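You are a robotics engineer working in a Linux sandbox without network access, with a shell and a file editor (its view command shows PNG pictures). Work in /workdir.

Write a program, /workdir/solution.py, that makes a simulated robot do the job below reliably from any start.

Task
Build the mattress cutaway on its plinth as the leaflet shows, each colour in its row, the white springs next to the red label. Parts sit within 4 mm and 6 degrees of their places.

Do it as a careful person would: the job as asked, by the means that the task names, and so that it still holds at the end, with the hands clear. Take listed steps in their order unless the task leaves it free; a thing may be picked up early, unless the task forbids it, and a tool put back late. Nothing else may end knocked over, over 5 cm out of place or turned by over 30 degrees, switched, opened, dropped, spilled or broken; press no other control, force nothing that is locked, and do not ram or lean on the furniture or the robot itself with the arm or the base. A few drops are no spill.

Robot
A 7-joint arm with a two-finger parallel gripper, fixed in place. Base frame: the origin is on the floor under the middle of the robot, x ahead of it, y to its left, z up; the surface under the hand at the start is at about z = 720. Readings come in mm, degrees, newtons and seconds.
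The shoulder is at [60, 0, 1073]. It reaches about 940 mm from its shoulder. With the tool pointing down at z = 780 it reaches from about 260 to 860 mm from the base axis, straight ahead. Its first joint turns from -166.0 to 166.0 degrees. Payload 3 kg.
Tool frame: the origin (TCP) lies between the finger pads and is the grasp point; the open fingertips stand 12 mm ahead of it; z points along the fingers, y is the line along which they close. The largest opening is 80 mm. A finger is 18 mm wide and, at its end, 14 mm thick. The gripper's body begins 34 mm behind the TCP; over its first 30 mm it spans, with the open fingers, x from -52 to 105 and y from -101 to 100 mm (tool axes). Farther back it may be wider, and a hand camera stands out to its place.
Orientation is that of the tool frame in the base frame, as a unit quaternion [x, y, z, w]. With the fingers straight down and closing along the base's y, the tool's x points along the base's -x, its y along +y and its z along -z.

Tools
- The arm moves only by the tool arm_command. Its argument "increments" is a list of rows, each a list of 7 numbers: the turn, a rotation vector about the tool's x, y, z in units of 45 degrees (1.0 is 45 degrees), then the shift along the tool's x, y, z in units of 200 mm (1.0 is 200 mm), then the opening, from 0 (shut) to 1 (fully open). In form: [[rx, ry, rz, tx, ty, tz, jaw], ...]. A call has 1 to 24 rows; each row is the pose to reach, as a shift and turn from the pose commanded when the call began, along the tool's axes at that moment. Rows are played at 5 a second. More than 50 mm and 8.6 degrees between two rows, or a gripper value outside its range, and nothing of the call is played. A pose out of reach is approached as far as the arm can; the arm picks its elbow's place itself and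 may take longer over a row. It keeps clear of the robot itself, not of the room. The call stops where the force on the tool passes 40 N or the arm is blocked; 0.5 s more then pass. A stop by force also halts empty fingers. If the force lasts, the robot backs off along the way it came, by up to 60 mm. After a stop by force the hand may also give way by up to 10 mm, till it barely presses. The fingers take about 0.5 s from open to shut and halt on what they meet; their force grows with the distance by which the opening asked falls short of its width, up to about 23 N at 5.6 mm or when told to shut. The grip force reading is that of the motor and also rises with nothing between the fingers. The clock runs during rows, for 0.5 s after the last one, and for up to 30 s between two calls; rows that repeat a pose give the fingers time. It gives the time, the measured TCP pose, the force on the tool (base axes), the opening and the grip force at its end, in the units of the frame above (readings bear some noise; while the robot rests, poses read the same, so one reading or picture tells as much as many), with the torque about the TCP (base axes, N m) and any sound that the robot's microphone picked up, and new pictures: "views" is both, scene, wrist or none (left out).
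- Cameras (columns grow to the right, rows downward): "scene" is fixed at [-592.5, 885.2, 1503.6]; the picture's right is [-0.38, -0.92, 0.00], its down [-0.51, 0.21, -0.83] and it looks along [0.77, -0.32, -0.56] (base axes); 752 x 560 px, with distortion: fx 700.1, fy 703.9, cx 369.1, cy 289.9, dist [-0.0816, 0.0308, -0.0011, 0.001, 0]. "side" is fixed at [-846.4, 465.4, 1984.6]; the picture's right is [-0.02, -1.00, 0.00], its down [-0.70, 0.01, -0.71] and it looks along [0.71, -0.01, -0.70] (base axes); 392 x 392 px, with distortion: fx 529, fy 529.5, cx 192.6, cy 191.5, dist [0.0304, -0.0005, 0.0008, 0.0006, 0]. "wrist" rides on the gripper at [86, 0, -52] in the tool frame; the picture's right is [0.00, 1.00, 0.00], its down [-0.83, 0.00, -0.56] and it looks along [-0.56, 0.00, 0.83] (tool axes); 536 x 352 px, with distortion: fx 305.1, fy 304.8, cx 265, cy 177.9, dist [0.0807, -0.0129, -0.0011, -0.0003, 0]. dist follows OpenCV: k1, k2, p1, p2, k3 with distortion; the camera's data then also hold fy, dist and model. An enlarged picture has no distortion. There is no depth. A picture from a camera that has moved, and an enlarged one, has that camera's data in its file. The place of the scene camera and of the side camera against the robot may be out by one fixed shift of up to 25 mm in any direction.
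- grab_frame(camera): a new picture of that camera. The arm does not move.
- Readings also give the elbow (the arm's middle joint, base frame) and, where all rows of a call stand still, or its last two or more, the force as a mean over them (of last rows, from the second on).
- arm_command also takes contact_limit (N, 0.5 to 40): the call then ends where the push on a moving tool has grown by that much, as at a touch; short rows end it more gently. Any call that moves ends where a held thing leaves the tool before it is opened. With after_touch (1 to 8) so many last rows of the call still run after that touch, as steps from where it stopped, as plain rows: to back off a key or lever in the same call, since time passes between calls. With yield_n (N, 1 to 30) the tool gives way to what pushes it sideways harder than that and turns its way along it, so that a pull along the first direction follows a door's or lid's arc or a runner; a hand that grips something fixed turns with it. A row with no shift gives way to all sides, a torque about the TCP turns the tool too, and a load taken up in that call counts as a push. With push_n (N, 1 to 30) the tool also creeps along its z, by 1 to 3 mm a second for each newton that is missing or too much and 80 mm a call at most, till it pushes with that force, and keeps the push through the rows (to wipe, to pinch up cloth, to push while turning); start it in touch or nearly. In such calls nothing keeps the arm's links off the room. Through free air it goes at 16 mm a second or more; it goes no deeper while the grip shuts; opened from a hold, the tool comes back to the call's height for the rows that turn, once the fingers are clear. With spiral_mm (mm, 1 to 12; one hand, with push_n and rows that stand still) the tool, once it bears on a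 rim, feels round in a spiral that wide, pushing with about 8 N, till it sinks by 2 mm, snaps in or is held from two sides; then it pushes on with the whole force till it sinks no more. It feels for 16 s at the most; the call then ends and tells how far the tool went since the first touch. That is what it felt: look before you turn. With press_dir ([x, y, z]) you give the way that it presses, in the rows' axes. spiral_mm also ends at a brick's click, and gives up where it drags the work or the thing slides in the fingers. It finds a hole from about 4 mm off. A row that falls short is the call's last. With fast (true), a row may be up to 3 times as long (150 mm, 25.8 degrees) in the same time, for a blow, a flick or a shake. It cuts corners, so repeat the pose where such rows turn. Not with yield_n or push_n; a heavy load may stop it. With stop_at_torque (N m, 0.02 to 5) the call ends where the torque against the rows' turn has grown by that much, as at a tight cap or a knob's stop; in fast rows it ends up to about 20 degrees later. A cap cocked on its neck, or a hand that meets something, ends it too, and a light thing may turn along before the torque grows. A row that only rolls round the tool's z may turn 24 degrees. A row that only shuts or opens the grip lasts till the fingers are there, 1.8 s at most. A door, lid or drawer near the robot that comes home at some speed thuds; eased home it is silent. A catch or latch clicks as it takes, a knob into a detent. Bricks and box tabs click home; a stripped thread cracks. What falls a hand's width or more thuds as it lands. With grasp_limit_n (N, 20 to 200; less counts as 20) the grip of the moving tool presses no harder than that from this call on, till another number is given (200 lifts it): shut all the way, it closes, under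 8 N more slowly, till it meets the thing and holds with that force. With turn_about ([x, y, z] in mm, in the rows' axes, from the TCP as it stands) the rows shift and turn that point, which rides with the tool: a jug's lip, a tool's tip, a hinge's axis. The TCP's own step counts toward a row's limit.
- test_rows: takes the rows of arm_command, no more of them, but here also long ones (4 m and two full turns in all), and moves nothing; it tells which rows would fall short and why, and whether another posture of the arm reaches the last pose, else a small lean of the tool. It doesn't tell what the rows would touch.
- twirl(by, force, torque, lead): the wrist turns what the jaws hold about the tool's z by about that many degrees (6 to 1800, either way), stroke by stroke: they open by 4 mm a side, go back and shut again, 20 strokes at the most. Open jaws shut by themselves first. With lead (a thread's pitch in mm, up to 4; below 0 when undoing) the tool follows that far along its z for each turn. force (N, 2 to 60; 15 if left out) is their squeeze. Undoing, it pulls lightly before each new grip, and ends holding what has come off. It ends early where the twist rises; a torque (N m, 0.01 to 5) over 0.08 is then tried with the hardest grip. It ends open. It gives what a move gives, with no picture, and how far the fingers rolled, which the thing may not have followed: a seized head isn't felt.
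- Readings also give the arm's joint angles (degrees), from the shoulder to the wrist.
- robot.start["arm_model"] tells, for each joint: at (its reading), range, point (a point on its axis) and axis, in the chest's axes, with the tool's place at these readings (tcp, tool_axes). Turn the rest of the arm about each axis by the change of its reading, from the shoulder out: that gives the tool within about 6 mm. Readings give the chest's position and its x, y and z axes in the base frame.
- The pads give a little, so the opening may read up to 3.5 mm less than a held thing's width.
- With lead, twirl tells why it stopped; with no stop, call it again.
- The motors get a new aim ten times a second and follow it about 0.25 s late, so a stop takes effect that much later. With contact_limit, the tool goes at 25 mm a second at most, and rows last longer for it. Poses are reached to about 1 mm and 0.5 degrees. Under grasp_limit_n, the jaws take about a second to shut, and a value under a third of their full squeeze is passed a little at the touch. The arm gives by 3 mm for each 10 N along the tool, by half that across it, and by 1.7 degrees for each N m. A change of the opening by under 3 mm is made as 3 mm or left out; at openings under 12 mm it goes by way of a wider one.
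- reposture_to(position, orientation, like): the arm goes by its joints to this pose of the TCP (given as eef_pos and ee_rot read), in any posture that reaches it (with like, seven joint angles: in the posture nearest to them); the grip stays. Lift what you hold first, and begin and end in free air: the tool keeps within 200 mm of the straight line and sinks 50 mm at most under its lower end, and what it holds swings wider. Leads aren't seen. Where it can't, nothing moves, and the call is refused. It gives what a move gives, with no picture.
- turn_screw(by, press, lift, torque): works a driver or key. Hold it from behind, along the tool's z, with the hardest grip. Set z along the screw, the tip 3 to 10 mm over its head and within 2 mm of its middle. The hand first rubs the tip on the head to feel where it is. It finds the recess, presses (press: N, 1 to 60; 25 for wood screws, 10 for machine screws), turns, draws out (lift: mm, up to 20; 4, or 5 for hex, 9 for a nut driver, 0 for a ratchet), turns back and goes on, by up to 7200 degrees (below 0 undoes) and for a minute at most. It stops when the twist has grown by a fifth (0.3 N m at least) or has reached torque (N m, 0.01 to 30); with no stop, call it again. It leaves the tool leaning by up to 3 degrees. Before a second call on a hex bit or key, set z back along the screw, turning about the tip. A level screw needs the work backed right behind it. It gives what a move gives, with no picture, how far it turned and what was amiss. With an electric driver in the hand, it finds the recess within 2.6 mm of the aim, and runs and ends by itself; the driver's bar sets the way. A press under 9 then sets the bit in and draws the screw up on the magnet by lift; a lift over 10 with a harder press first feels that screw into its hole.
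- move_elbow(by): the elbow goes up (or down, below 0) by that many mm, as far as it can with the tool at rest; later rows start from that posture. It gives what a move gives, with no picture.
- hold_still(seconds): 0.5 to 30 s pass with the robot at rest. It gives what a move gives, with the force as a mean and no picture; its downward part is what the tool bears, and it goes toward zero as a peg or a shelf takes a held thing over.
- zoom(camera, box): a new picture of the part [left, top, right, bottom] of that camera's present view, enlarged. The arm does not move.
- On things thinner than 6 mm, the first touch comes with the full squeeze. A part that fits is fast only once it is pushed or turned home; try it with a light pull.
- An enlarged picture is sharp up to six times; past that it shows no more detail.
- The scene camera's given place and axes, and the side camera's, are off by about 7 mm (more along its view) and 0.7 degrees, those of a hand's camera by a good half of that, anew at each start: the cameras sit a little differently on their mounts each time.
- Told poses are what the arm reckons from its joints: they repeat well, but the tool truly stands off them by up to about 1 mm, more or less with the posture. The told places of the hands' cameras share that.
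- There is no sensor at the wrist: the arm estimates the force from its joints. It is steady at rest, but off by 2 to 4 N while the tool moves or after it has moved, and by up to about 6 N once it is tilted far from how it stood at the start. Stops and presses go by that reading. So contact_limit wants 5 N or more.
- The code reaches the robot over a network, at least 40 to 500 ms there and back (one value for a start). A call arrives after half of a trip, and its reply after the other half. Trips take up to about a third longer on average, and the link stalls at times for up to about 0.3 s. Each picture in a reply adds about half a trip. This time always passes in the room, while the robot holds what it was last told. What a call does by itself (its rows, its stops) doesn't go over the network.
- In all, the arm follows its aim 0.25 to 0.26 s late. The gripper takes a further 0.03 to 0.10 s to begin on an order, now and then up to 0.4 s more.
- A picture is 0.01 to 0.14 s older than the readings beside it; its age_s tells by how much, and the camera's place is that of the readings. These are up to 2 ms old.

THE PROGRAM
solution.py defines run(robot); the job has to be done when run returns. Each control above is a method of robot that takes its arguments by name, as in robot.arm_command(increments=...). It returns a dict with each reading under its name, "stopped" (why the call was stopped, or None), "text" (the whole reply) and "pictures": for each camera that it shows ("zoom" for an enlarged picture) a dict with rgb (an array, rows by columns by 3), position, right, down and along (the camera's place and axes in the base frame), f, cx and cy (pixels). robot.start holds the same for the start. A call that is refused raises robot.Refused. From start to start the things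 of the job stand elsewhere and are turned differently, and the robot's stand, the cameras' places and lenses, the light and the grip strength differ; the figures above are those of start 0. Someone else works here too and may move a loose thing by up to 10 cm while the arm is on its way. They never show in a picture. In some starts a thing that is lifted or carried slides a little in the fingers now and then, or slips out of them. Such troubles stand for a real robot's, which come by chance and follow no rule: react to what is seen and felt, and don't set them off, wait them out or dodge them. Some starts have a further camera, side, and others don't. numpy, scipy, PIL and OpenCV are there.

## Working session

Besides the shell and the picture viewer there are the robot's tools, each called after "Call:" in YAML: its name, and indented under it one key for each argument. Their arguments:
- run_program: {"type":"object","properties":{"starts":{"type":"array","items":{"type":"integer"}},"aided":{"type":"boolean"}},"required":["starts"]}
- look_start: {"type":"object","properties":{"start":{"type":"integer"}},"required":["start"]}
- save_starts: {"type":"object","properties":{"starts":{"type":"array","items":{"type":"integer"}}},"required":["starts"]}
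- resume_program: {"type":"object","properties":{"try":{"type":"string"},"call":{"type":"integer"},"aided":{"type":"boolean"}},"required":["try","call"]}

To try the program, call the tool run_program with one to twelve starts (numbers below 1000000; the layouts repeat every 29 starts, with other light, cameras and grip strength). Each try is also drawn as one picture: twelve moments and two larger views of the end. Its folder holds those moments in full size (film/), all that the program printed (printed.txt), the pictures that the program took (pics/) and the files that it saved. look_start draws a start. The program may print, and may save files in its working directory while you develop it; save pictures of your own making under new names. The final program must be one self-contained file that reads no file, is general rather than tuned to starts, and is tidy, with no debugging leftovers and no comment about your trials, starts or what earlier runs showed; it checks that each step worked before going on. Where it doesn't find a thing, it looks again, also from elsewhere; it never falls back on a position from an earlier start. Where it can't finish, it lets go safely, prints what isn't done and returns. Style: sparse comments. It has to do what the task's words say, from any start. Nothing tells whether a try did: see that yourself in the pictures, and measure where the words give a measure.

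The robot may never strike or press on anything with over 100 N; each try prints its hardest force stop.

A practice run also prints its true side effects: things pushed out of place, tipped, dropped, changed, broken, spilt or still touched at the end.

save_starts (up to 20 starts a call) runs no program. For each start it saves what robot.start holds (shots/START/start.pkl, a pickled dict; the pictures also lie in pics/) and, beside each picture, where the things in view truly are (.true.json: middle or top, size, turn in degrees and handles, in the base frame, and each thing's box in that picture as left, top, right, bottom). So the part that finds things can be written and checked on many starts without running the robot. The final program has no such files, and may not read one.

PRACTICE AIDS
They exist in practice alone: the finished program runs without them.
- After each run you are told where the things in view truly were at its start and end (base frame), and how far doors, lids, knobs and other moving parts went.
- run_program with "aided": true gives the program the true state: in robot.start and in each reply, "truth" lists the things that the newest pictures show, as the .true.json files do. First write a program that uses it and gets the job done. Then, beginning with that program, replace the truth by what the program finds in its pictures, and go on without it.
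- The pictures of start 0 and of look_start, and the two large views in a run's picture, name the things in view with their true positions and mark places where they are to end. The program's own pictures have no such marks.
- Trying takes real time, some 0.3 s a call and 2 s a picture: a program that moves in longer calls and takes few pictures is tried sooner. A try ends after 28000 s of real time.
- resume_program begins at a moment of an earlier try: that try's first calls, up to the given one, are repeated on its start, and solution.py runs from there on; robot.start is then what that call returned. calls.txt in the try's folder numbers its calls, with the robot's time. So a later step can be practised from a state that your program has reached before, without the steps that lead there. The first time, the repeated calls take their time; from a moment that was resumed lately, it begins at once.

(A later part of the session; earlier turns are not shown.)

```bash
cd /workdir; cat src/a_geom.py src/b_vision.py
```

```text
"""Builds the mattress cutaway: rails, spring rows, foam strips, quilted panel. Units: mm, radians."""
from contextlib import suppress
from functools import cached_property
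from itertools import product

import cv2
import numpy as np
from scipy.optimize import least_squares
from scipy.spatial.transform import Rotation

rad, deg, norm = np.radians, np.degrees, np.linalg.norm
UP = np.array([0.0, 0.0, 1.0])
TABLE = 720.0
FLOOR = TABLE + 22.0
DECK = FLOOR + 85.0
PITCH = 54.0
SHOULDER = np.array([60.0, 0.0, 1073.0])
CAMERA = np.array([86.0, 0.0, -52.0])
SPRINGS = ("green", "blue", "white")
STRIPS = ("teal", "cream", "pink")


# ---------------------------------------------------------------- geometry

def unit(angle):
    return np.array([np.cos(angle), np.sin(angle), 0.0])


def turn(rotvec):
    return cv2.Rodrigues(np.array(rotvec, float))[0]


def wrap(angle, period=2 * np.pi):
    return (angle + period / 2) % period - period / 2


def heading(v):
    return np.arctan2(v[1], v[0])


def azimuth(p):
    return heading(p - SHOULDER)


def angle_between(A, B):
    return np.arccos(np.clip((np.trace(A.T @ B) - 1) / 2, -1, 1))


class Pose:
    def __init__(self, p=(0, 0, 0), R=np.eye(3)):
        self.p, self.R = np.array(p, float), np.array(R, float)

    def __call__(self, points):
        return np.asarray(points) @ self.R.T + self.p

    def __mul__(self, other):
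        return Pose(self(other.p), self.R @ other.R)

    def __add__(self, shift):
        return Pose(self.p + shift, self.R)

    def local(self, points):
        return (np.asarray(points) - self.p) @ self.R

    def inverse(self):
        return Pose(-self.p @ self.R, self.R.T)

    def nudged(self, step):
        return Pose(self.p + step[:3], turn(step[3:]) @ self.R)

    def at_height(self, z):
        return Pose([*self.p[:2], z], self.R)

    @property
    def yaw(self):
        return heading(self.R[:, 0])


def level(x, y, z, yaw=0.0):
    return Pose((x, y, z), turn(UP * yaw))


class Solid:
    """A box or an upright cylinder, with points along its edges and the normals of the faces that meet there."""

    def __init__(self, half, colour=None, at=Pose(), round_=False, rim=1.0):
        self.half, self.colour, self.at, self.round = np.array(half, float), colour, at, round_
        x, y, z = self.half
        if round_:
            ring = np.array([unit(a) * x for a in np.arange(36) * np.pi / 18])
        else:
            ring = np.array([[x, y, 0], [-x, y, 0], [-x, -y, 0], [x, -y, 0]])
        sides = np.roll(ring, -1, 0) - ring
        out = np.cross(sides, UP) / norm(sides, axis=1)[:, None]
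        rows = []
        for i, corner in enumerate(ring):
            n = int(np.ceil(norm(sides[i]) / 5))
            for k in (np.arange(n) + 0.5) / n:
                for s in (1, -1):
                    rows.append([(corner + sides[i] * k) * rim + UP * s * z, sides[i] / norm(sides[i]), out[i], UP * s])
            n = int(2 * z / 5)
            for k in (np.arange(n) + 0.5) / max(n, 1):
                rows.append([corner + UP * z * (2 * k - 1), UP, out[i], out[i - 1]])
        self.points, self.along, self.face_a, self.face_b = np.array(rows).transpose(1, 0, 2)

    def outline(self, eye):
        """Points, directions and outward normals of the silhouette seen from eye, in the owner's frame."""
        ray = self.at.local(eye) - self.points
        keep = ((ray * self.face_a).sum(1) > 0) != ((ray * self.face_b).sum(1) > 0)
        out = np.cross(ray[keep], self.along[keep])
        out *= np.sign((out * self.points[keep]).sum(1))[:, None] / norm(out, axis=1)[:, None]
        return self.at(self.points[keep]), self.along[keep] @ self.at.R.T, out @ self.at.R.T

    def distance(self, points):
        q = self.at.local(points)
        if self.round:
            d = np.stack([np.hypot(q[..., 0], q[..., 1]), np.abs(q[..., 2])], -1) - self.half[1:]
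        else:
            d = np.abs(q) - self.half
        return norm(np.maximum(d, 0), axis=-1) + np.minimum(d.max(-1), 0)

    def hides(self, points, eye, pad):
        start = self.at.local(points)
        ray = self.at.local(eye) - start + 1e-9
        half = self.half + pad
        a, b = (-half - start) / ray, (half - start) / ray
        enter, leave = np.maximum(np.minimum(a, b).max(1), 0), np.maximum(a, b).min(1)
        hit = leave > enter
        if self.round:
            t = -(start[:, :2] * ray[:, :2]).sum(1) / (ray[:, :2] ** 2).sum(1)
            t = np.minimum(np.maximum(t, enter), leave)
            hit &= norm(start[:, :2] + t[:, None] * ray[:, :2], axis=1) < half[0]
        return hit


SLOPE = turn([rad(60.0), 0, 0])
# The first solid is the body; those with a colour are what the camera looks for.
SHAPES = {
    "rail": [Solid((78, 12, 42.5), "yellow", rim=0.99)],
    "panel": [Solid((107, 53, 7.5)), Solid((102.9, 50, 0.5), "white", Pose((0, 0, 6))),
              Solid((16, 3, 11), "dark", Pose((0, 0, 18.5)))],
    "plinth": [Solid((124.7, 95.8, 8), "wood"), Solid((114.2, 84.9, 8), "grey", Pose((0, 0, 16)))],
    "finger": [Solid((11, 20, 30), "dark")],
    "leaflet": [Solid((210, 95, 1), None, Pose((0, 95, 0))),
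                Solid((210, 149, 1), "paper", Pose(SLOPE @ [0, 149, 1], SLOPE))],
    **{c: [Solid((23.2, 23.2, 42.5), c, round_=True, rim=0.915)] for c in SPRINGS},
    **{c: [Solid((107, 26, 11), c, rim=0.99)] for c in STRIPS},
}
STOCK = {"rail": 2, "green": 3, "blue": 3, "white": 3, "teal": 1, "cream": 1, "pink": 1, "panel": 1}


class Thing:
    def __init__(self, kind, pose):
        self.kind, self.pose, self.solids = kind, pose, SHAPES[kind]
        self.half = self.solids[0].half
        self.colour = next(s.colour for s in self.solids if s.colour)

    def moved(self, pose):
        return Thing(self.kind, pose)

    def distance(self, points):
        q = self.pose.local(points)
        return np.min([s.distance(q) for s in self.solids], 0)

    def skin(self):
        return self.pose(np.vstack([s.at(s.points) for s in self.solids]))


# ---------------------------------------------------------------- vision

def step(x):
    return np.clip(0.5 + x / 2, 0, 1)


def sample(image, uv):
    flat = np.ascontiguousarray(uv, np.float32).reshape(-1, 1, 2)
    parts = [cv2.remap(image, flat[i:i + 30000], None, cv2.INTER_LINEAR, borderMode=cv2.BORDER_REPLICATE)
             for i in range(0, len(flat), 30000)]
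    return np.concatenate(parts).reshape(uv.shape[:-1] + image.shape[2:])


def to_lab(rgb):
    return cv2.cvtColor((rgb / np.maximum(rgb.max(2, keepdims=True), 255)).astype(np.float32), cv2.COLOR_RGB2Lab)


def neutral(L, a, b):
    return step((7 - np.abs(a)) / 2) * step((7 - b) / 2.5) * step((b + 5.5 + 0.05 * L) / 2.5)


def blue(L, a, b):
    return step((-b - 13.5 - 0.14 * L) / 3) * step((a + 12) / 3)


# Each colour as a lit top face shows it in a balanced picture, and a test of Lab values for it that gives 0 to 1.
COLOURS = {
    "bench": ((100, 118, 140), lambda L, a, b: step((-b - 3 - 0.08 * L) / 2) * step((6 - np.abs(a + 1)) / 2) * (1 - blue(L, a, b))),
    "green": ((119, 173, 131), lambda L, a, b: step((-a - 7 - 0.17 * L) / 3) * step((b - 2) / 3) * step((35 - b) / 4)),
    "blue": ((115, 152, 202), blue),
    "white": ((210, 212, 216), lambda L, a, b: neutral(L, a, b) * step((L - 49) / 17)),
    "grey": ((111, 111, 116), lambda L, a, b: neutral(L, a, b) * step((78 - L) / 10)),
    "paper": ((195, 196, 192), lambda L, a, b: step((8 - np.abs(a)) / 2) * step((14 - np.abs(b - 4)) / 3) * step((L - 56) / 10)),
    "yellow": ((213, 202, 97), lambda L, a, b: step((b - 2 * np.maximum(a, 0) - 13 - 0.2 * L) / 4)),
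    "teal": ((106, 182, 185), lambda L, a, b: step((-a - 4 - 0.1 * L) / 3) * step((-b - 0.5) / 3)),
    "pink": ((215, 176, 190), lambda L, a, b: step((a - 7) / 2.5) * step((11 - b) / 4)),
    "cream": ((213, 208, 180), lambda L, a, b: step((11.5 - np.abs(b - 17)) / 3) * step((7.5 - np.abs(a + 2.5)) / 2) * step((L - 40) / 20)),
    "wood": ((151, 123, 87), lambda L, a, b: step((a - 1.5) / 2) * step((b - 6) / 4)),
    "red": ((152, 69, 66), lambda L, a, b: step((a - 19) / 5) * step((b - 5) / 4)),
    "dark": ((85, 91, 111), lambda L, a, b: step((58 - L) / 15)),
}


class Optics:
    """What is learned about a camera: its shift, turn and scale on the mount, and its colour balance."""

    def __init__(self):
        self.mount, self.gain = np.zeros(7), np.ones(3)

    def balance(self, views, points):
        """Takes the blue bench top, which most of these points lie on, as the reference colour."""
        rgb = np.vstack([sample(cv2.blur(v.picture["rgb"], (5, 5)), v.project(points[v.shows(points)])) for v in views]) + 1.0
        blueness = np.log(rgb[:, 2] / rgb[:, 0])
        bench = np.median(rgb[np.abs(blueness - np.percentile(blueness, 88) + 0.04) < 0.08], 0)
        tint = np.log(rgb / bench)
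        self.gain = COLOURS["bench"][0] / np.median(rgb[(np.ptp(tint, axis=1) < 0.12) & (np.abs(tint[:, 1]) < 0.45)], 0)


class View:
    def __init__(self, picture, optics, hand=()):
        self.picture, self.optics, self.masks = picture, optics, {}
        axes = np.array([picture["right"], picture["down"], picture["along"]]).T
        self.told = Pose(picture["position"], Rotation.from_matrix(axes).as_matrix())
        self.size = np.array(picture["rgb"].shape[1::-1])
        clear = np.ones(self.size[::-1], np.uint8)
        for thing in hand:
            cv2.fillConvexPoly(clear, cv2.convexHull(self.project(thing.skin()).astype(np.int32)), 0)
        self.clear = cv2.erode(clear, np.ones((9, 9)), borderValue=0)

    @cached_property
    def raw(self):
        return cv2.GaussianBlur(self.picture["rgb"].astype(np.float32), (0, 0), 0.8)

    @cached_property
    def lab(self):
        return to_lab(np.minimum(self.raw * self.optics.gain, 255 * self.optics.gain.min()))

    def camera(self, mount=None):
        mount = self.optics.mount if mount is None else mount
        return self.told * Pose(mount[:3], turn(mount[3:6]))

    def project(self, points, mount=None):
        mount = self.optics.mount if mount is None else mount
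        q, c = self.camera(mount).local(points) * [1, 1, 1 - mount[6]], self.picture
        depth = np.maximum(q[..., 2], 1e-3)
        x, y = np.clip(q[..., 0] / depth, -1.5, 1.5), np.clip(q[..., 1] / depth, -1.5, 1.5)
        k1, k2, p1, p2, k3 = c.get("dist", np.zeros(5))
        r = x * x + y * y
        g = 1 + r * (k1 + r * (k2 + r * k3))
        x, y = x * g + 2 * p1 * x * y + p2 * (r + 2 * x * x), y * g + 2 * p2 * x * y + p1 * (r + 2 * y * y)
        return np.stack([c["f"] * x + c["cx"], c.get("fy", c["f"]) * y + c["cy"]], -1)

    def unblocked(self, uv):
        """Which of these pixels lie in the picture and clear of the hand."""
        u, v = np.moveaxis(np.clip(uv + 0.5, 0, self.size - 1).astype(int), -1, 0)
        return self.clear[v, u] > 0

    def shows(self, points, things=(), pad=1.5):
        seen, eye = self.unblocked(self.project(points)), self.camera().p
        for thing in things:
            for solid in thing.solids:
                seen &= ~solid.hides(thing.pose.local(points), thing.pose.local(eye), pad)
        return seen

    def glance(self, colour, points):
        """A colour's strength at these points, and which of them the picture takes in."""
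        uv = self.project(points)
        return sample(self.mask(colour), uv), self.unblocked(uv)

    def mask(self, colour):
        """How much each pixel looks like a colour; overexposed channels are filled in as that colour would have them."""
        if colour not in self.masks:
            paint, test = COLOURS[colour]
            burnt, ratio = self.raw > 246, self.raw * self.optics.gain / paint
            light = np.where(burnt.all(2), ratio.max(2), np.where(burnt, 0, ratio).max(2))
            restored = to_lab(np.maximum(ratio, burnt * light[..., None]) * paint)
            filled = test(*cv2.split(restored)) * burnt.any(2) * step((1.25 - light) / 0.15)
            self.masks[colour] = np.maximum(test(*cv2.split(self.lab)), filled).astype(np.float32)
        return self.masks[colour]


class Edges:
    """Where a view shows the outline of a thing, searched within reach (mm) of where its pose puts it."""

    def __init__(self, view, thing, others, reach):
        self.view, self.expected = view, 0
        eye, found = view.camera().p, []
        for solid in thing.solids:
            if solid.colour is None:
                continue
            points, along, out = solid.outline(thing.pose.local(eye))
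            seen = view.shows(thing.pose(points), others)
            for other in thing.solids:
                if other is not solid and other.colour:
                    seen &= ~other.hides(points + out, thing.pose.local(eye), -0.5)
            if seen.any():
                self.expected += seen.sum()
                found.append(self.search(thing.pose, points[seen], along[seen], out[seen], solid.colour, reach))
        empty = [np.zeros((0, 3)), np.zeros((0, 2)), np.zeros((0, 2)), np.zeros(0)]
        self.points, self.normals, self.pixels, self.scale = [np.concatenate(x) for x in zip(empty, *found)]

    def search(self, pose, points, along, out, colour, reach):
        view = self.view
        uv = view.project(pose(points))
        tangent = view.project(pose(points + along)) - uv
        tangent /= norm(tangent, axis=1)[:, None] + 1e-9
        normal = tangent[:, ::-1] * [1, -1]
        scale = ((view.project(pose(points + out)) - uv) * normal).sum(1)
        normal, scale = normal * np.sign(scale)[:, None], np.abs(scale) + 1e-6
        span = np.maximum(reach * scale, 2.0)
        t = np.arange(-np.ceil(span.max()) - 4, np.ceil(span.max()) + 4.1, 0.5)
        line = uv[:, None] + t[:, None] * normal[:, None]
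        lab = sum(sample(view.lab, line + k * tangent[:, None]) for k in (-1.5, 0, 1.5)) / 3 * [0.7, 1, 1]
        mask = sample(view.mask(colour), line)
        slope = norm(lab[:, 8:-4] - lab[:, 4:-8], axis=2)
        inside, outside = np.maximum(mask[:, :-12], mask[:, 2:-10]), mask[:, 12:]
        t = t[6:-6]
        merit = np.sqrt(slope) * inside * (1 - 0.7 * outside) * (1 - 0.4 * (t / span[:, None]) ** 2)
        merit[np.abs(t) > span[:, None]] = 0
        rows, best = np.arange(len(uv)), merit.argmax(1)
        good = merit[rows, best] > 0.5
        for _ in range(3):
            best = np.clip(best, 1, len(t) - 2)
            best += np.argmax([slope[rows, best + k] for k in (-1, 0, 1)], 0) - 1
        best = np.clip(best, 1, len(t) - 2)
        left, mid, right = (slope[rows, best + k] for k in (-1, 0, 1))
        good &= (mid >= left) & (mid >= right) & (mid > 2.5)
        offset = t[best] + 0.25 * (right - left) / np.maximum(2 * mid - left - right, 1e-6)
        return points[good], normal[good], (uv + offset[:, None] * normal)[good], scale[good]

    def errors(self, pose, mount=None):
        """Distances (mm) from the outline at this pose out to the edges that were found."""
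        return ((self.pixels - self.view.project(pose(self.points), mount)) * self.normals).sum(1) / self.scale


FLAT = np.eye(6)[[0, 1, 5]] * [1, 1, 1, 0.01, 0.01, 0.01]
FREE = np.eye(6) * [1, 1, 1, 0.01, 0.01, 0.01]


def fit(thing, views, others, reaches=(8, 4, 2), freedom=FLAT):
    """Fits a thing's outline. Gives its pose, the share of the outline that agrees, and how many points do."""
    pose = thing.pose
    for reach in reaches:
        edges = [Edges(v, thing.moved(pose), others, reach) for v in views]
        if sum(len(e.points) for e in edges) < 8:
            return pose, 0.0, 0

        def errors(x):
            return np.concatenate([e.errors(pose.nudged(x @ freedom)) for e in edges] + [x * 0.1])

        x = least_squares(errors, np.zeros(len(freedom)), loss="cauchy", f_scale=0.2 + reach / 5, max_nfev=15).x
        pose = pose.nudged(x @ freedom)
    agree = sum((np.abs(e.errors(pose)) < 1.2 + 0.7 / e.scale).sum() for e in edges)
    return pose, agree / sum(e.expected for e in edges), agree


def calibrate(plinth, views, others):
    """Fits the camera's mount together with the plinth, seen from several sides; gives the worst view's agreement."""
    optics, spread = views[0].optics, np.array([5, 5, 8, 0.01, 0.01, 0.01, 0.008])
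    for reach in (14, 8, 5, 3, 2):
        edges = [Edges(v, plinth, others, reach) for v in views]
        soft = 0.2 + reach / 6

        def errors(x):
            pose, mount = plinth.pose.nudged(x[:3] @ FLAT), x[3:] * spread
            e = np.concatenate([e.errors(pose, mount) * np.minimum(e.scale, 1) for e in edges])
            return np.r_[np.sign(e) * soft * np.sqrt(np.log1p((e / soft) ** 2)), x[3:]]

        x = least_squares(errors, np.r_[0, 0, 0, optics.mount / spread], max_nfev=20).x
        plinth.pose, optics.mount = plinth.pose.nudged(x[:3] @ FLAT), x[3:] * spread
    return min((np.abs(e.errors(plinth.pose) * e.scale) < 1.5).sum() / e.expected for e in edges if e.expected > 30)
```

```bash
cd /workdir; cat src/c_scene.py src/d_arm.py
```

```text
# ---------------------------------------------------------------- the scene

SURE = 0.5
UPRIGHT, ON_SIDE, ON_FACE = np.eye(3), turn([0, np.pi / 2, 0]), turn([np.pi / 2, 0, 0])


def strength(views, colour, points):
    """Mean strength of a colour at these points over the views that show them, and the number of those."""
    glances = [v.glance(colour, points) for v in views]
    count = sum(seen.astype(int) for _, seen in glances)
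    return sum(value * seen for value, seen in glances) / np.maximum(count, 1), count


def grid(centre, half, spacing):
    xs, ys = (np.arange(-h, h + 1, spacing) for h in half)
    return np.stack(np.meshgrid(xs, ys, [0.0]), -1)[:, :, 0] + centre


def within_reach(low, high):
    """Points at table height between two azimuths."""
    points = grid(UP * TABLE + SHOULDER * [1, 1, 0], (900, 900), 12).reshape(-1, 3)
    away = points - SHOULDER
    radius, az = norm(away[:, :2], axis=1), np.arctan2(away[:, 1], away[:, 0])
    return points[(radius > 350) & (radius < 850) & (az > low) & (az < high)]


def bench_span(view):
    """The azimuths between which a fixed camera shows the bench."""
    points = within_reach(rad(-120), rad(120))
    points = points[view.shows(points)]
    view.optics.balance([view], points)
    blue = cv2.morphologyEx((view.mask("bench") > 0.5).astype(np.uint8), cv2.MORPH_OPEN, np.ones((7, 7)))
    points = points[sample(blue, view.project(points)) > 0]
    if len(points) < 100:
        return rad([-100, 100])
    az = np.array([azimuth(p) for p in points])
    return np.percentile(az[np.abs(az - np.median(az)) < rad(80)], [1, 99])


def contour(kind, rest):
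    """Points round a resting thing: places, outward normals, and the heights of their lower and upper edges."""
    if kind == "leaflet":
        foot = [[x, 0, 0] for x in np.linspace(-195, 195, 12)]
        sides = [[s * 210, 0, 0] + SLOPE[:, 1] * k for s in (1, -1) for k in np.linspace(20, 200, 6)]
        points = np.array(foot + sides)
        return points, np.repeat([[0, -1, 0], [1, 0, 0], [-1, 0, 0]], [12, 6, 6], 0), 0.0, 0.0
    x, y, z = np.abs(rest) @ SHAPES[kind][0].half
    if kind in SPRINGS and rest[2, 2] > 0.9:
        normals = np.array([unit(a) for a in np.arange(16) * np.pi / 8])
        return normals * (x - 1), normals, -z, z
    along, across = np.linspace(-0.85, 0.85, 7), np.linspace(-0.6, 0.6, 4)
    points = [[k * x, s * y, 0] for s in (1, -1) for k in along] + [[s * x, k * y, 0] for s in (1, -1) for k in across]
    normals = np.repeat([[0, 1, 0], [0, -1, 0], [1, 0, 0], [-1, 0, 0]], [7, 7, 4, 4], 0)
    z = z / 2 if kind in SPRINGS else z
    return np.array(points), normals, z if kind == "panel" else -z, z


def scan(kind, views, spots, rest, yaws, colours, band=6.0):
    """Rates each spot and yaw by colour inside the outline and none outside; gives distinct poses, best first."""
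    if not len(spots):
        return []
    points, normals, low, high = contour(kind, rest)
    scores = np.zeros((len(yaws), len(spots)))
    for i, yaw in enumerate(yaws):
        R = turn(UP * yaw)
        rim, out = spots[:, None] + points @ R.T, normals @ R.T
        total, count = 0.0, 0.0
        for view in views:
            facing = ((view.camera().p - rim) * out).sum(-1) > 0
            edge = rim + np.where(facing, low, high)[..., None] * UP
            inner, outer = ([view.glance(c, edge + s * band * out) for c in colours] for s in (-1, 1))
            seen = inner[0][1] & outer[0][1]
            contrast = np.max([v for v, _ in inner], 0) - 0.8 * np.max([v for v, _ in outer], 0)
            total, count = total + (contrast * seen).sum(1), count + seen.sum(1)
        scores[i] = total / np.maximum(count + 2, 0.8 * len(points))
    best, poses = scores.max(0), []
    while len(poses) < 8 and best.max() > 0.3:
        k = best.argmax()
        poses.append((best[k], Pose(spots[k], turn(UP * yaws[scores[:, k].argmax()]) @ rest)))
        best[norm(spots - spots[k], axis=1) < 30] = 0
    return poses


class Scene:
    def __init__(self):
        self.bench, self.bench_half = None, None
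        self.plinth, self.leaflet, self.parts = None, None, []
        self.held = None

    def others(self, *without):
        return [t for t in [self.plinth, self.leaflet] + self.parts if t is not None and t not in without]

    def from_wall(self, points):
        return self.bench_half[1] - self.bench.local(points)[..., 1]

    def from_edge(self, points):
        return (self.bench_half - np.abs(self.bench.local(points)[..., :2])).min(-1)

    def spots(self, z, spacing, beyond=10):
        points = self.bench(grid(0, self.bench_half + beyond, spacing).reshape(-1, 3))
        points[:, 2] = z
        return points[self.from_wall(points) > -20]

    def find_bench(self, views):
        points = grid(np.array([0, 0, TABLE]), (1250, 1250), 6)
        blue = (strength(views, "bench", points)[0] > 0.6).astype(np.uint8)
        count, labels, stats, _ = cv2.connectedComponentsWithStats(cv2.morphologyEx(blue, cv2.MORPH_OPEN, np.ones((4, 4))))
        if count < 2:
            return False
        areas = stats[:, cv2.CC_STAT_AREA] * (np.arange(count) > 0)
        chosen = labels == areas.argmax()
        for label in np.flatnonzero(areas > 120):
            if np.ptp(points[labels == label], axis=0)[:2].min() > 70:
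                chosen |= labels == label
        corners = cv2.boxPoints(cv2.minAreaRect(points[chosen][:, :2].astype(np.float32))).astype(float)
        centre, (short, long) = corners.mean(0), sorted(np.diff(corners[:3], axis=0), key=norm)
        self.bench = level(*centre, TABLE, heading(short * np.sign(short @ centre)) - np.pi / 2)
        self.bench_half = np.array([norm(long), norm(short)]) / 2 + 3
        return True

    def find_leaflet(self, views):
        spots = self.spots(TABLE + 1, 12, 0)
        behind = spots + self.bench.R @ SLOPE[:, 1] * 12
        spots = spots[(strength(views, "paper", behind)[0] > 0.4) & (self.from_wall(spots) > 100)]
        yaws = self.bench.yaw + rad(np.arange(-45, 46, 5))
        for _, pose in scan("leaflet", views, spots, UPRIGHT, yaws, ["paper"], 11)[:3]:
            pose, share, _ = fit(Thing("leaflet", pose), views, [], (14, 7, 4))
            if share > 0.25:
                self.leaflet = Thing("leaflet", pose)
                return True
        return False

    def find_plinth(self, views):
        """The plinth's pose, if the views show it; once it has been seen, parts may hide its tray."""
        spots, before = self.spots(TABLE + 8, 8, -50), self.plinth
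        near = norm(spots - before.pose.p, axis=1) < 130 if before else False
        spots = spots[near | (strength(views, "grey", spots + 14 * UP)[0] > 0.5)]
        for _, pose in scan("plinth", views, spots, UPRIGHT, rad(np.arange(0, 180, 4)), ["wood", "grey"])[:3]:
            pose, share, count = fit(Thing("plinth", pose), views, [self.leaflet], (10, 5, 3))
            if share > (0.3 if before else 0.45) and count > 60:
                return pose * level(0, 0, 0, np.pi) if before and pose.R[:, 0] @ before.pose.R[:, 0] < 0 else pose
        return None

    def face_label(self, views):
        """Turns the plinth's frame so that the red label lies on its -y side; tells if the label was plain to see."""
        red = []
        for side in (-1, 1):
            ledge = self.plinth.pose([[x, side * y, 8] for x in np.linspace(-90, 90, 19) for y in (90, 93.5)])
            red.append(max(v.glance("red", ledge)[0] @ v.shows(ledge + UP, [self.plinth], 0) for v in views))
        if red[1] > red[0]:
            self.plinth.pose = self.plinth.pose * level(0, 0, 0, np.pi)
        return max(red) > 6 + 2 * min(red)

    def lacks(self, kind):
        return STOCK[kind] - sum(p.kind == kind for p in self.parts + [self.held] if p)

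    def in_sight(self, thing, views):
        """The largest share of a thing's outline that one of the views should show."""
        solid = next(s for s in thing.solids if s.colour)
        outlines = [(v, thing.pose(solid.outline(thing.pose.local(v.camera().p))[0])) for v in views]
        return max(v.shows(points, self.others(thing)).sum() / max(len(points), 1) for v, points in outlines)

    def refit(self, thing, views):
        """Corrects a thing's pose if the views show it about there; gives the share of its outline that agrees."""
        pose, share, count = fit(thing, views, self.others(thing))
        if share > SURE and count > 20:
            thing.pose = pose
        return share if count > 20 else min(share, SURE)

    def shifted(self, thing, views, allowed):
        """Whether the views show that the plinth or the leaflet no longer stands where it did."""
        if self.in_sight(thing, views) < 0.3:
            return False
        pose, share, _ = fit(thing, views, self.others(thing), (12, 6, 3))
        return share < 0.15 or share > SURE and norm(thing.moved(pose).skin() - thing.skin(), axis=1).max() > allowed

    def candidates(self, kind, views, rest=UPRIGHT, base=TABLE, beyond=10):
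        """Unknown things of a kind that the views show resting this way on a surface at height base."""
        probe = Thing(kind, Pose())
        spots = self.spots(base + np.abs(rest[2]) @ probe.half, 5 if kind in SPRINGS else 7, beyond)
        around = [28 * unit(a) for a in rad([0, 90, 180, 270])] if kind == "panel" else [UP]
        spots = spots[np.mean([strength(views, probe.colour, spots + a)[0] for a in around], 0) > 0.45]
        for thing in self.others():
            spots = spots[thing.distance(spots) > 5]
        spots = spots[self.leaflet.solids[0].distance(self.leaflet.pose.local(spots) * [1, 1, 0]) > 0]
        yaws = [0.0] if kind in SPRINGS and rest is UPRIGHT else rad(np.arange(0, 180, 6))
        found = []
        for score, pose in scan(kind, views, spots, rest, yaws, [probe.colour])[:STOCK[kind] + 2]:
            pose, share, count = fit(probe.moved(pose), views, self.others(), (9, 5, 3))
            if count > 15:
                found.append((score + share, probe.moved(pose)))
        return found

    def fits_in(self, thing):
        return all(t.distance(thing.skin()).min() > -6 for t in self.others())

    def find_parts(self, views, unseen=()):
        """Adds the parts that the views show and the scene lacks, or that have come from an unseen place nearby."""
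        kinds = [k for k in STOCK if self.lacks(k) or any(p.kind == k for p in unseen)]
        for merit, thing in sorted((c for k in kinds for c in self.candidates(k, views)), key=lambda c: -c[0]):
            if merit < 0.95 or not self.fits_in(thing):
                continue
            gone = [p for p in unseen if p.kind == thing.kind and p in self.parts and norm(p.pose.p - thing.pose.p) < 125]
            if gone and merit > 1.4 and not self.lacks(thing.kind):
                self.parts.remove(min(gone, key=lambda p: norm(p.pose.p - thing.pose.p)))
            if self.lacks(thing.kind):
                self.parts.append(thing)

    def follow(self, parts, views):
        """Corrects those of the parts that are in sight and finds again those that have moved; gives the sure ones."""
        unseen = [p for p in parts if self.in_sight(p, views) < 0.6]
        shares = {p: self.refit(p, views) for p in parts if p not in unseen}
        self.parts = [p for p in self.parts if shares.get(p, 1) > 0.3]
        self.find_parts(views, unseen)
        return [p for p in shares if shares[p] > SURE]

    def find_fallen(self, views):
        """Adds lacking parts that lie on their side, aslant or on top of other things."""
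        for kind in [k for k in STOCK if self.lacks(k)]:
            rests = [UPRIGHT] + [ON_SIDE] * (kind in SPRINGS or kind == "rail") + [ON_FACE] * (kind == "rail")
            found = []
            for rest in rests:
                for base in (TABLE, FLOOR + 5, DECK, DECK + 22):
                    for _, thing in sorted(self.candidates(kind, views, rest, base, 130), key=lambda c: -c[0])[:2]:
                        level_share = fit(thing, views, self.others(), (2,))[1]
                        pose, share, _ = fit(thing, views, self.others(), (14, 9, 5, 3, 2), FREE)
                        found += [(level_share + 0.08 * (base == TABLE), thing), (share, thing.moved(pose))]
            for share, thing in sorted(found, key=lambda c: -c[0]):
                if share > SURE and self.lacks(kind) and self.fits_in(thing):
                    self.parts.append(thing)


# ---------------------------------------------------------------- the arm

EASY_SPIN = rad(45)


class Trouble(Exception):
    """A step went wrong; the job looks again and goes on from what it sees."""


def hand_pose(p, spin, outward=0.0, sideways=0.0):
    """Fingers down at p, spun out of the arm's own plane and leaning outward and sideways."""
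    az = azimuth(p)
    lean = outward * unit(az) + sideways * unit(az + np.pi / 2)
    return Pose(p, turn([lean[1], -lean[0], 0]) @ turn(UP * (az + spin)) * [-1, 1, -1])


def stance(pose):
    """The spin and the two leans of a tool pose, as hand_pose takes them."""
    az, z = azimuth(pose.p), pose.R[:, 2]
    lean = unit(heading(z)) * np.arccos(np.clip(-z[2], -1, 1))
    spin = heading(-turn([-lean[1], lean[0], 0]) @ pose.R[:, 0]) - az
    return np.array([EASY_SPIN + wrap(spin - EASY_SPIN), lean @ unit(az), lean @ unit(az + np.pi / 2)])


def stretch(pose):
    """Distance from the shoulder to the wrist joint."""
    flange = pose([0, 0, -207]) - SHOULDER
    along = flange @ pose.R[:, 2]
    return np.hypot(along, np.sqrt(flange @ flange - along ** 2) - 88)


def effort(pose):
    """What a pose costs the arm; infinite beyond its reach or the wrist's range."""
    reach, spin = stretch(pose), abs(deg(stance(pose)[0] - EASY_SPIN))
    folded = min(reach, stretch(pose + UP * 25)) if reach < 270 else reach
    if folded < 170 or reach > 708 or spin > 142:
        return np.inf
    return 1.5 * (spin / 100) ** 4 + max(reach - 685, 0) / 8 + (max(245 - folded, 0) / 10) ** 2


def kept_out(pose, least=220.0):
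    """The pose, moved away from the robot as far as the folded arm needs."""
    for _ in range(4):
        pose = pose + unit(azimuth(pose.p)) * max(least - stretch(pose), 0)
    return pose


def leg(a, b, stride=45.0):
    """A straight move that starts and ends softly, with the wrist turning the way that its range allows."""
    first, last, least = stance(a), stance(b), min(stretch(a), stretch(b), 220) - 3

    def at(t):
        return kept_out(hand_pose(a.p + (b.p - a.p) * t, *(first + (last - first) * t)), least)

    probes = [at(t) for t in np.linspace(0, 1, 9)]
    need = max(max(norm(u.p - v.p) / stride, angle_between(u.R, v.R) / rad(7.8)) for u, v in zip(probes, probes[1:]))
    n = int(4 * np.pi * need) + 2
    return [at(t) for t in (1 - np.cos(np.pi * np.arange(1, n + 1) / n)) / 2]


class Arm:
    def __init__(self, robot):
        self.robot, self.optics = robot, Optics()
        self.read(robot.start)
        self.aim, self.jaw = self.pose, self.width

    def read(self, reply):
        self.reply, self.width = reply, reply["width"]
        self.pose = Pose(reply["eef_pos"], Rotation.from_quat(reply["ee_rot"]).as_matrix())

    def call(self, control, **arguments):
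        try:
            self.read(control(**arguments))
        except self.robot.Refused as refusal:
            raise Trouble(f"a move was refused: {refusal}")

    def play(self, poses, jaws=None, **options):
        """Runs through the poses; gives why the arm stopped short, if it did."""
        jaws = np.broadcast_to(self.jaw if jaws is None else jaws, len(poses))
        for i in range(0, len(poses), 24):
            rows = [np.r_[Rotation.from_matrix(self.aim.R.T @ p.R).as_rotvec() / rad(45), self.aim.local(p.p) / 200,
                          np.clip(jaw / 80, 0, 1)].tolist() for p, jaw in zip(poses[i:i + 24], jaws[i:])]
            self.call(self.robot.arm_command, increments=rows, **options)
            self.aim, self.jaw = poses[i + len(rows) - 1], jaws[i + len(rows) - 1]
            stopped = self.reply["stopped"]
            if stopped or norm(self.aim.p - self.pose.p) > 9 or angle_between(self.aim.R, self.pose.R) > rad(4):
                self.aim = self.pose
                return stopped or "the arm fell short"
        return None

    def move(self, *corners, jaw=None, stride=45.0):
        poses = []
        for corner in corners:
            start = poses[-1] if poses else self.aim
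            if norm(corner.p - start.p) > 0.01 or angle_between(corner.R, start.R) > 1e-4:
                poses += leg(start, corner, stride)
        stopped = self.play(poses or [self.aim], jaw)
        if stopped:
            raise Trouble(stopped)

    def set_jaw(self, jaw):
        self.play([self.aim], jaw)

    def grips(self, width):
        """Whether the fingers press on something about this wide; soft foam takes a few readings to be sure of."""
        for _ in range(3):
            if not self.reply["stopped"] and self.reply["finger_force"] > 1.2 and width / 3 < self.width < width + 3:
                return True
            self.play([self.aim] * 2)
        return False

    def wound_up(self):
        joints = np.abs(self.reply["joint angles"])
        return joints[2] > 35 or joints[4] > 100

    def reposture(self, goal):
        """Goes by the joints to a pose, arriving with the elbow on top and the wrist unflipped."""
        like = [float(q) for q in (deg(azimuth(goal.p)), -10, 0, 140, 0, 50, -deg(stance(goal)[0]))]
        self.call(self.robot.reposture_to, position=goal.p.tolist(), like=like,
                  orientation=Rotation.from_matrix(goal.R).as_quat().tolist())
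        self.aim = self.pose if self.reply["stopped"] else goal

    def settle(self, goal, tip=(0, 0, 0)):
        """Takes out most of what a point of the tool's frame stands beside its goal."""
        for _ in range(2):
            error = (goal(tip) - self.pose(tip)) * [1, 1, 0]
            if 0.6 < norm(error) < 8:
                self.move(self.aim + 0.65 * error)

    def feel(self, shift, stride=5.0):
        """Moves straight and slowly until the hand meets something; tells whether it did. An early touch has to repeat."""
        start, length = self.aim, norm(shift)
        way, done, last = shift / length, 0.0, -np.inf
        while True:
            steps = np.linspace(done, length, int((length - done) / stride) + 2)[1:]
            stopped = self.play([start + way * s for s in steps], contact_limit=7.0)
            if not stopped:
                return False
            if "force" not in stopped:
                raise Trouble(stopped)
            done = way @ (self.pose.p - start.p)
            if "row's line" in stopped:
                self.aim = start + way * done
            if done > length - 3 or done < last + 3:
                return True
            last = done

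    def view(self, held=None):
        self.play([self.aim], views="wrist")
        hand = [Thing("finger", Pose((0, s * (self.width / 2 + 18.5), -17))) for s in (1, -1)] + [held] * bool(held)
        return View(self.reply["pictures"]["wrist"], self.optics, [t.moved(self.pose * t.pose) for t in hand])
```

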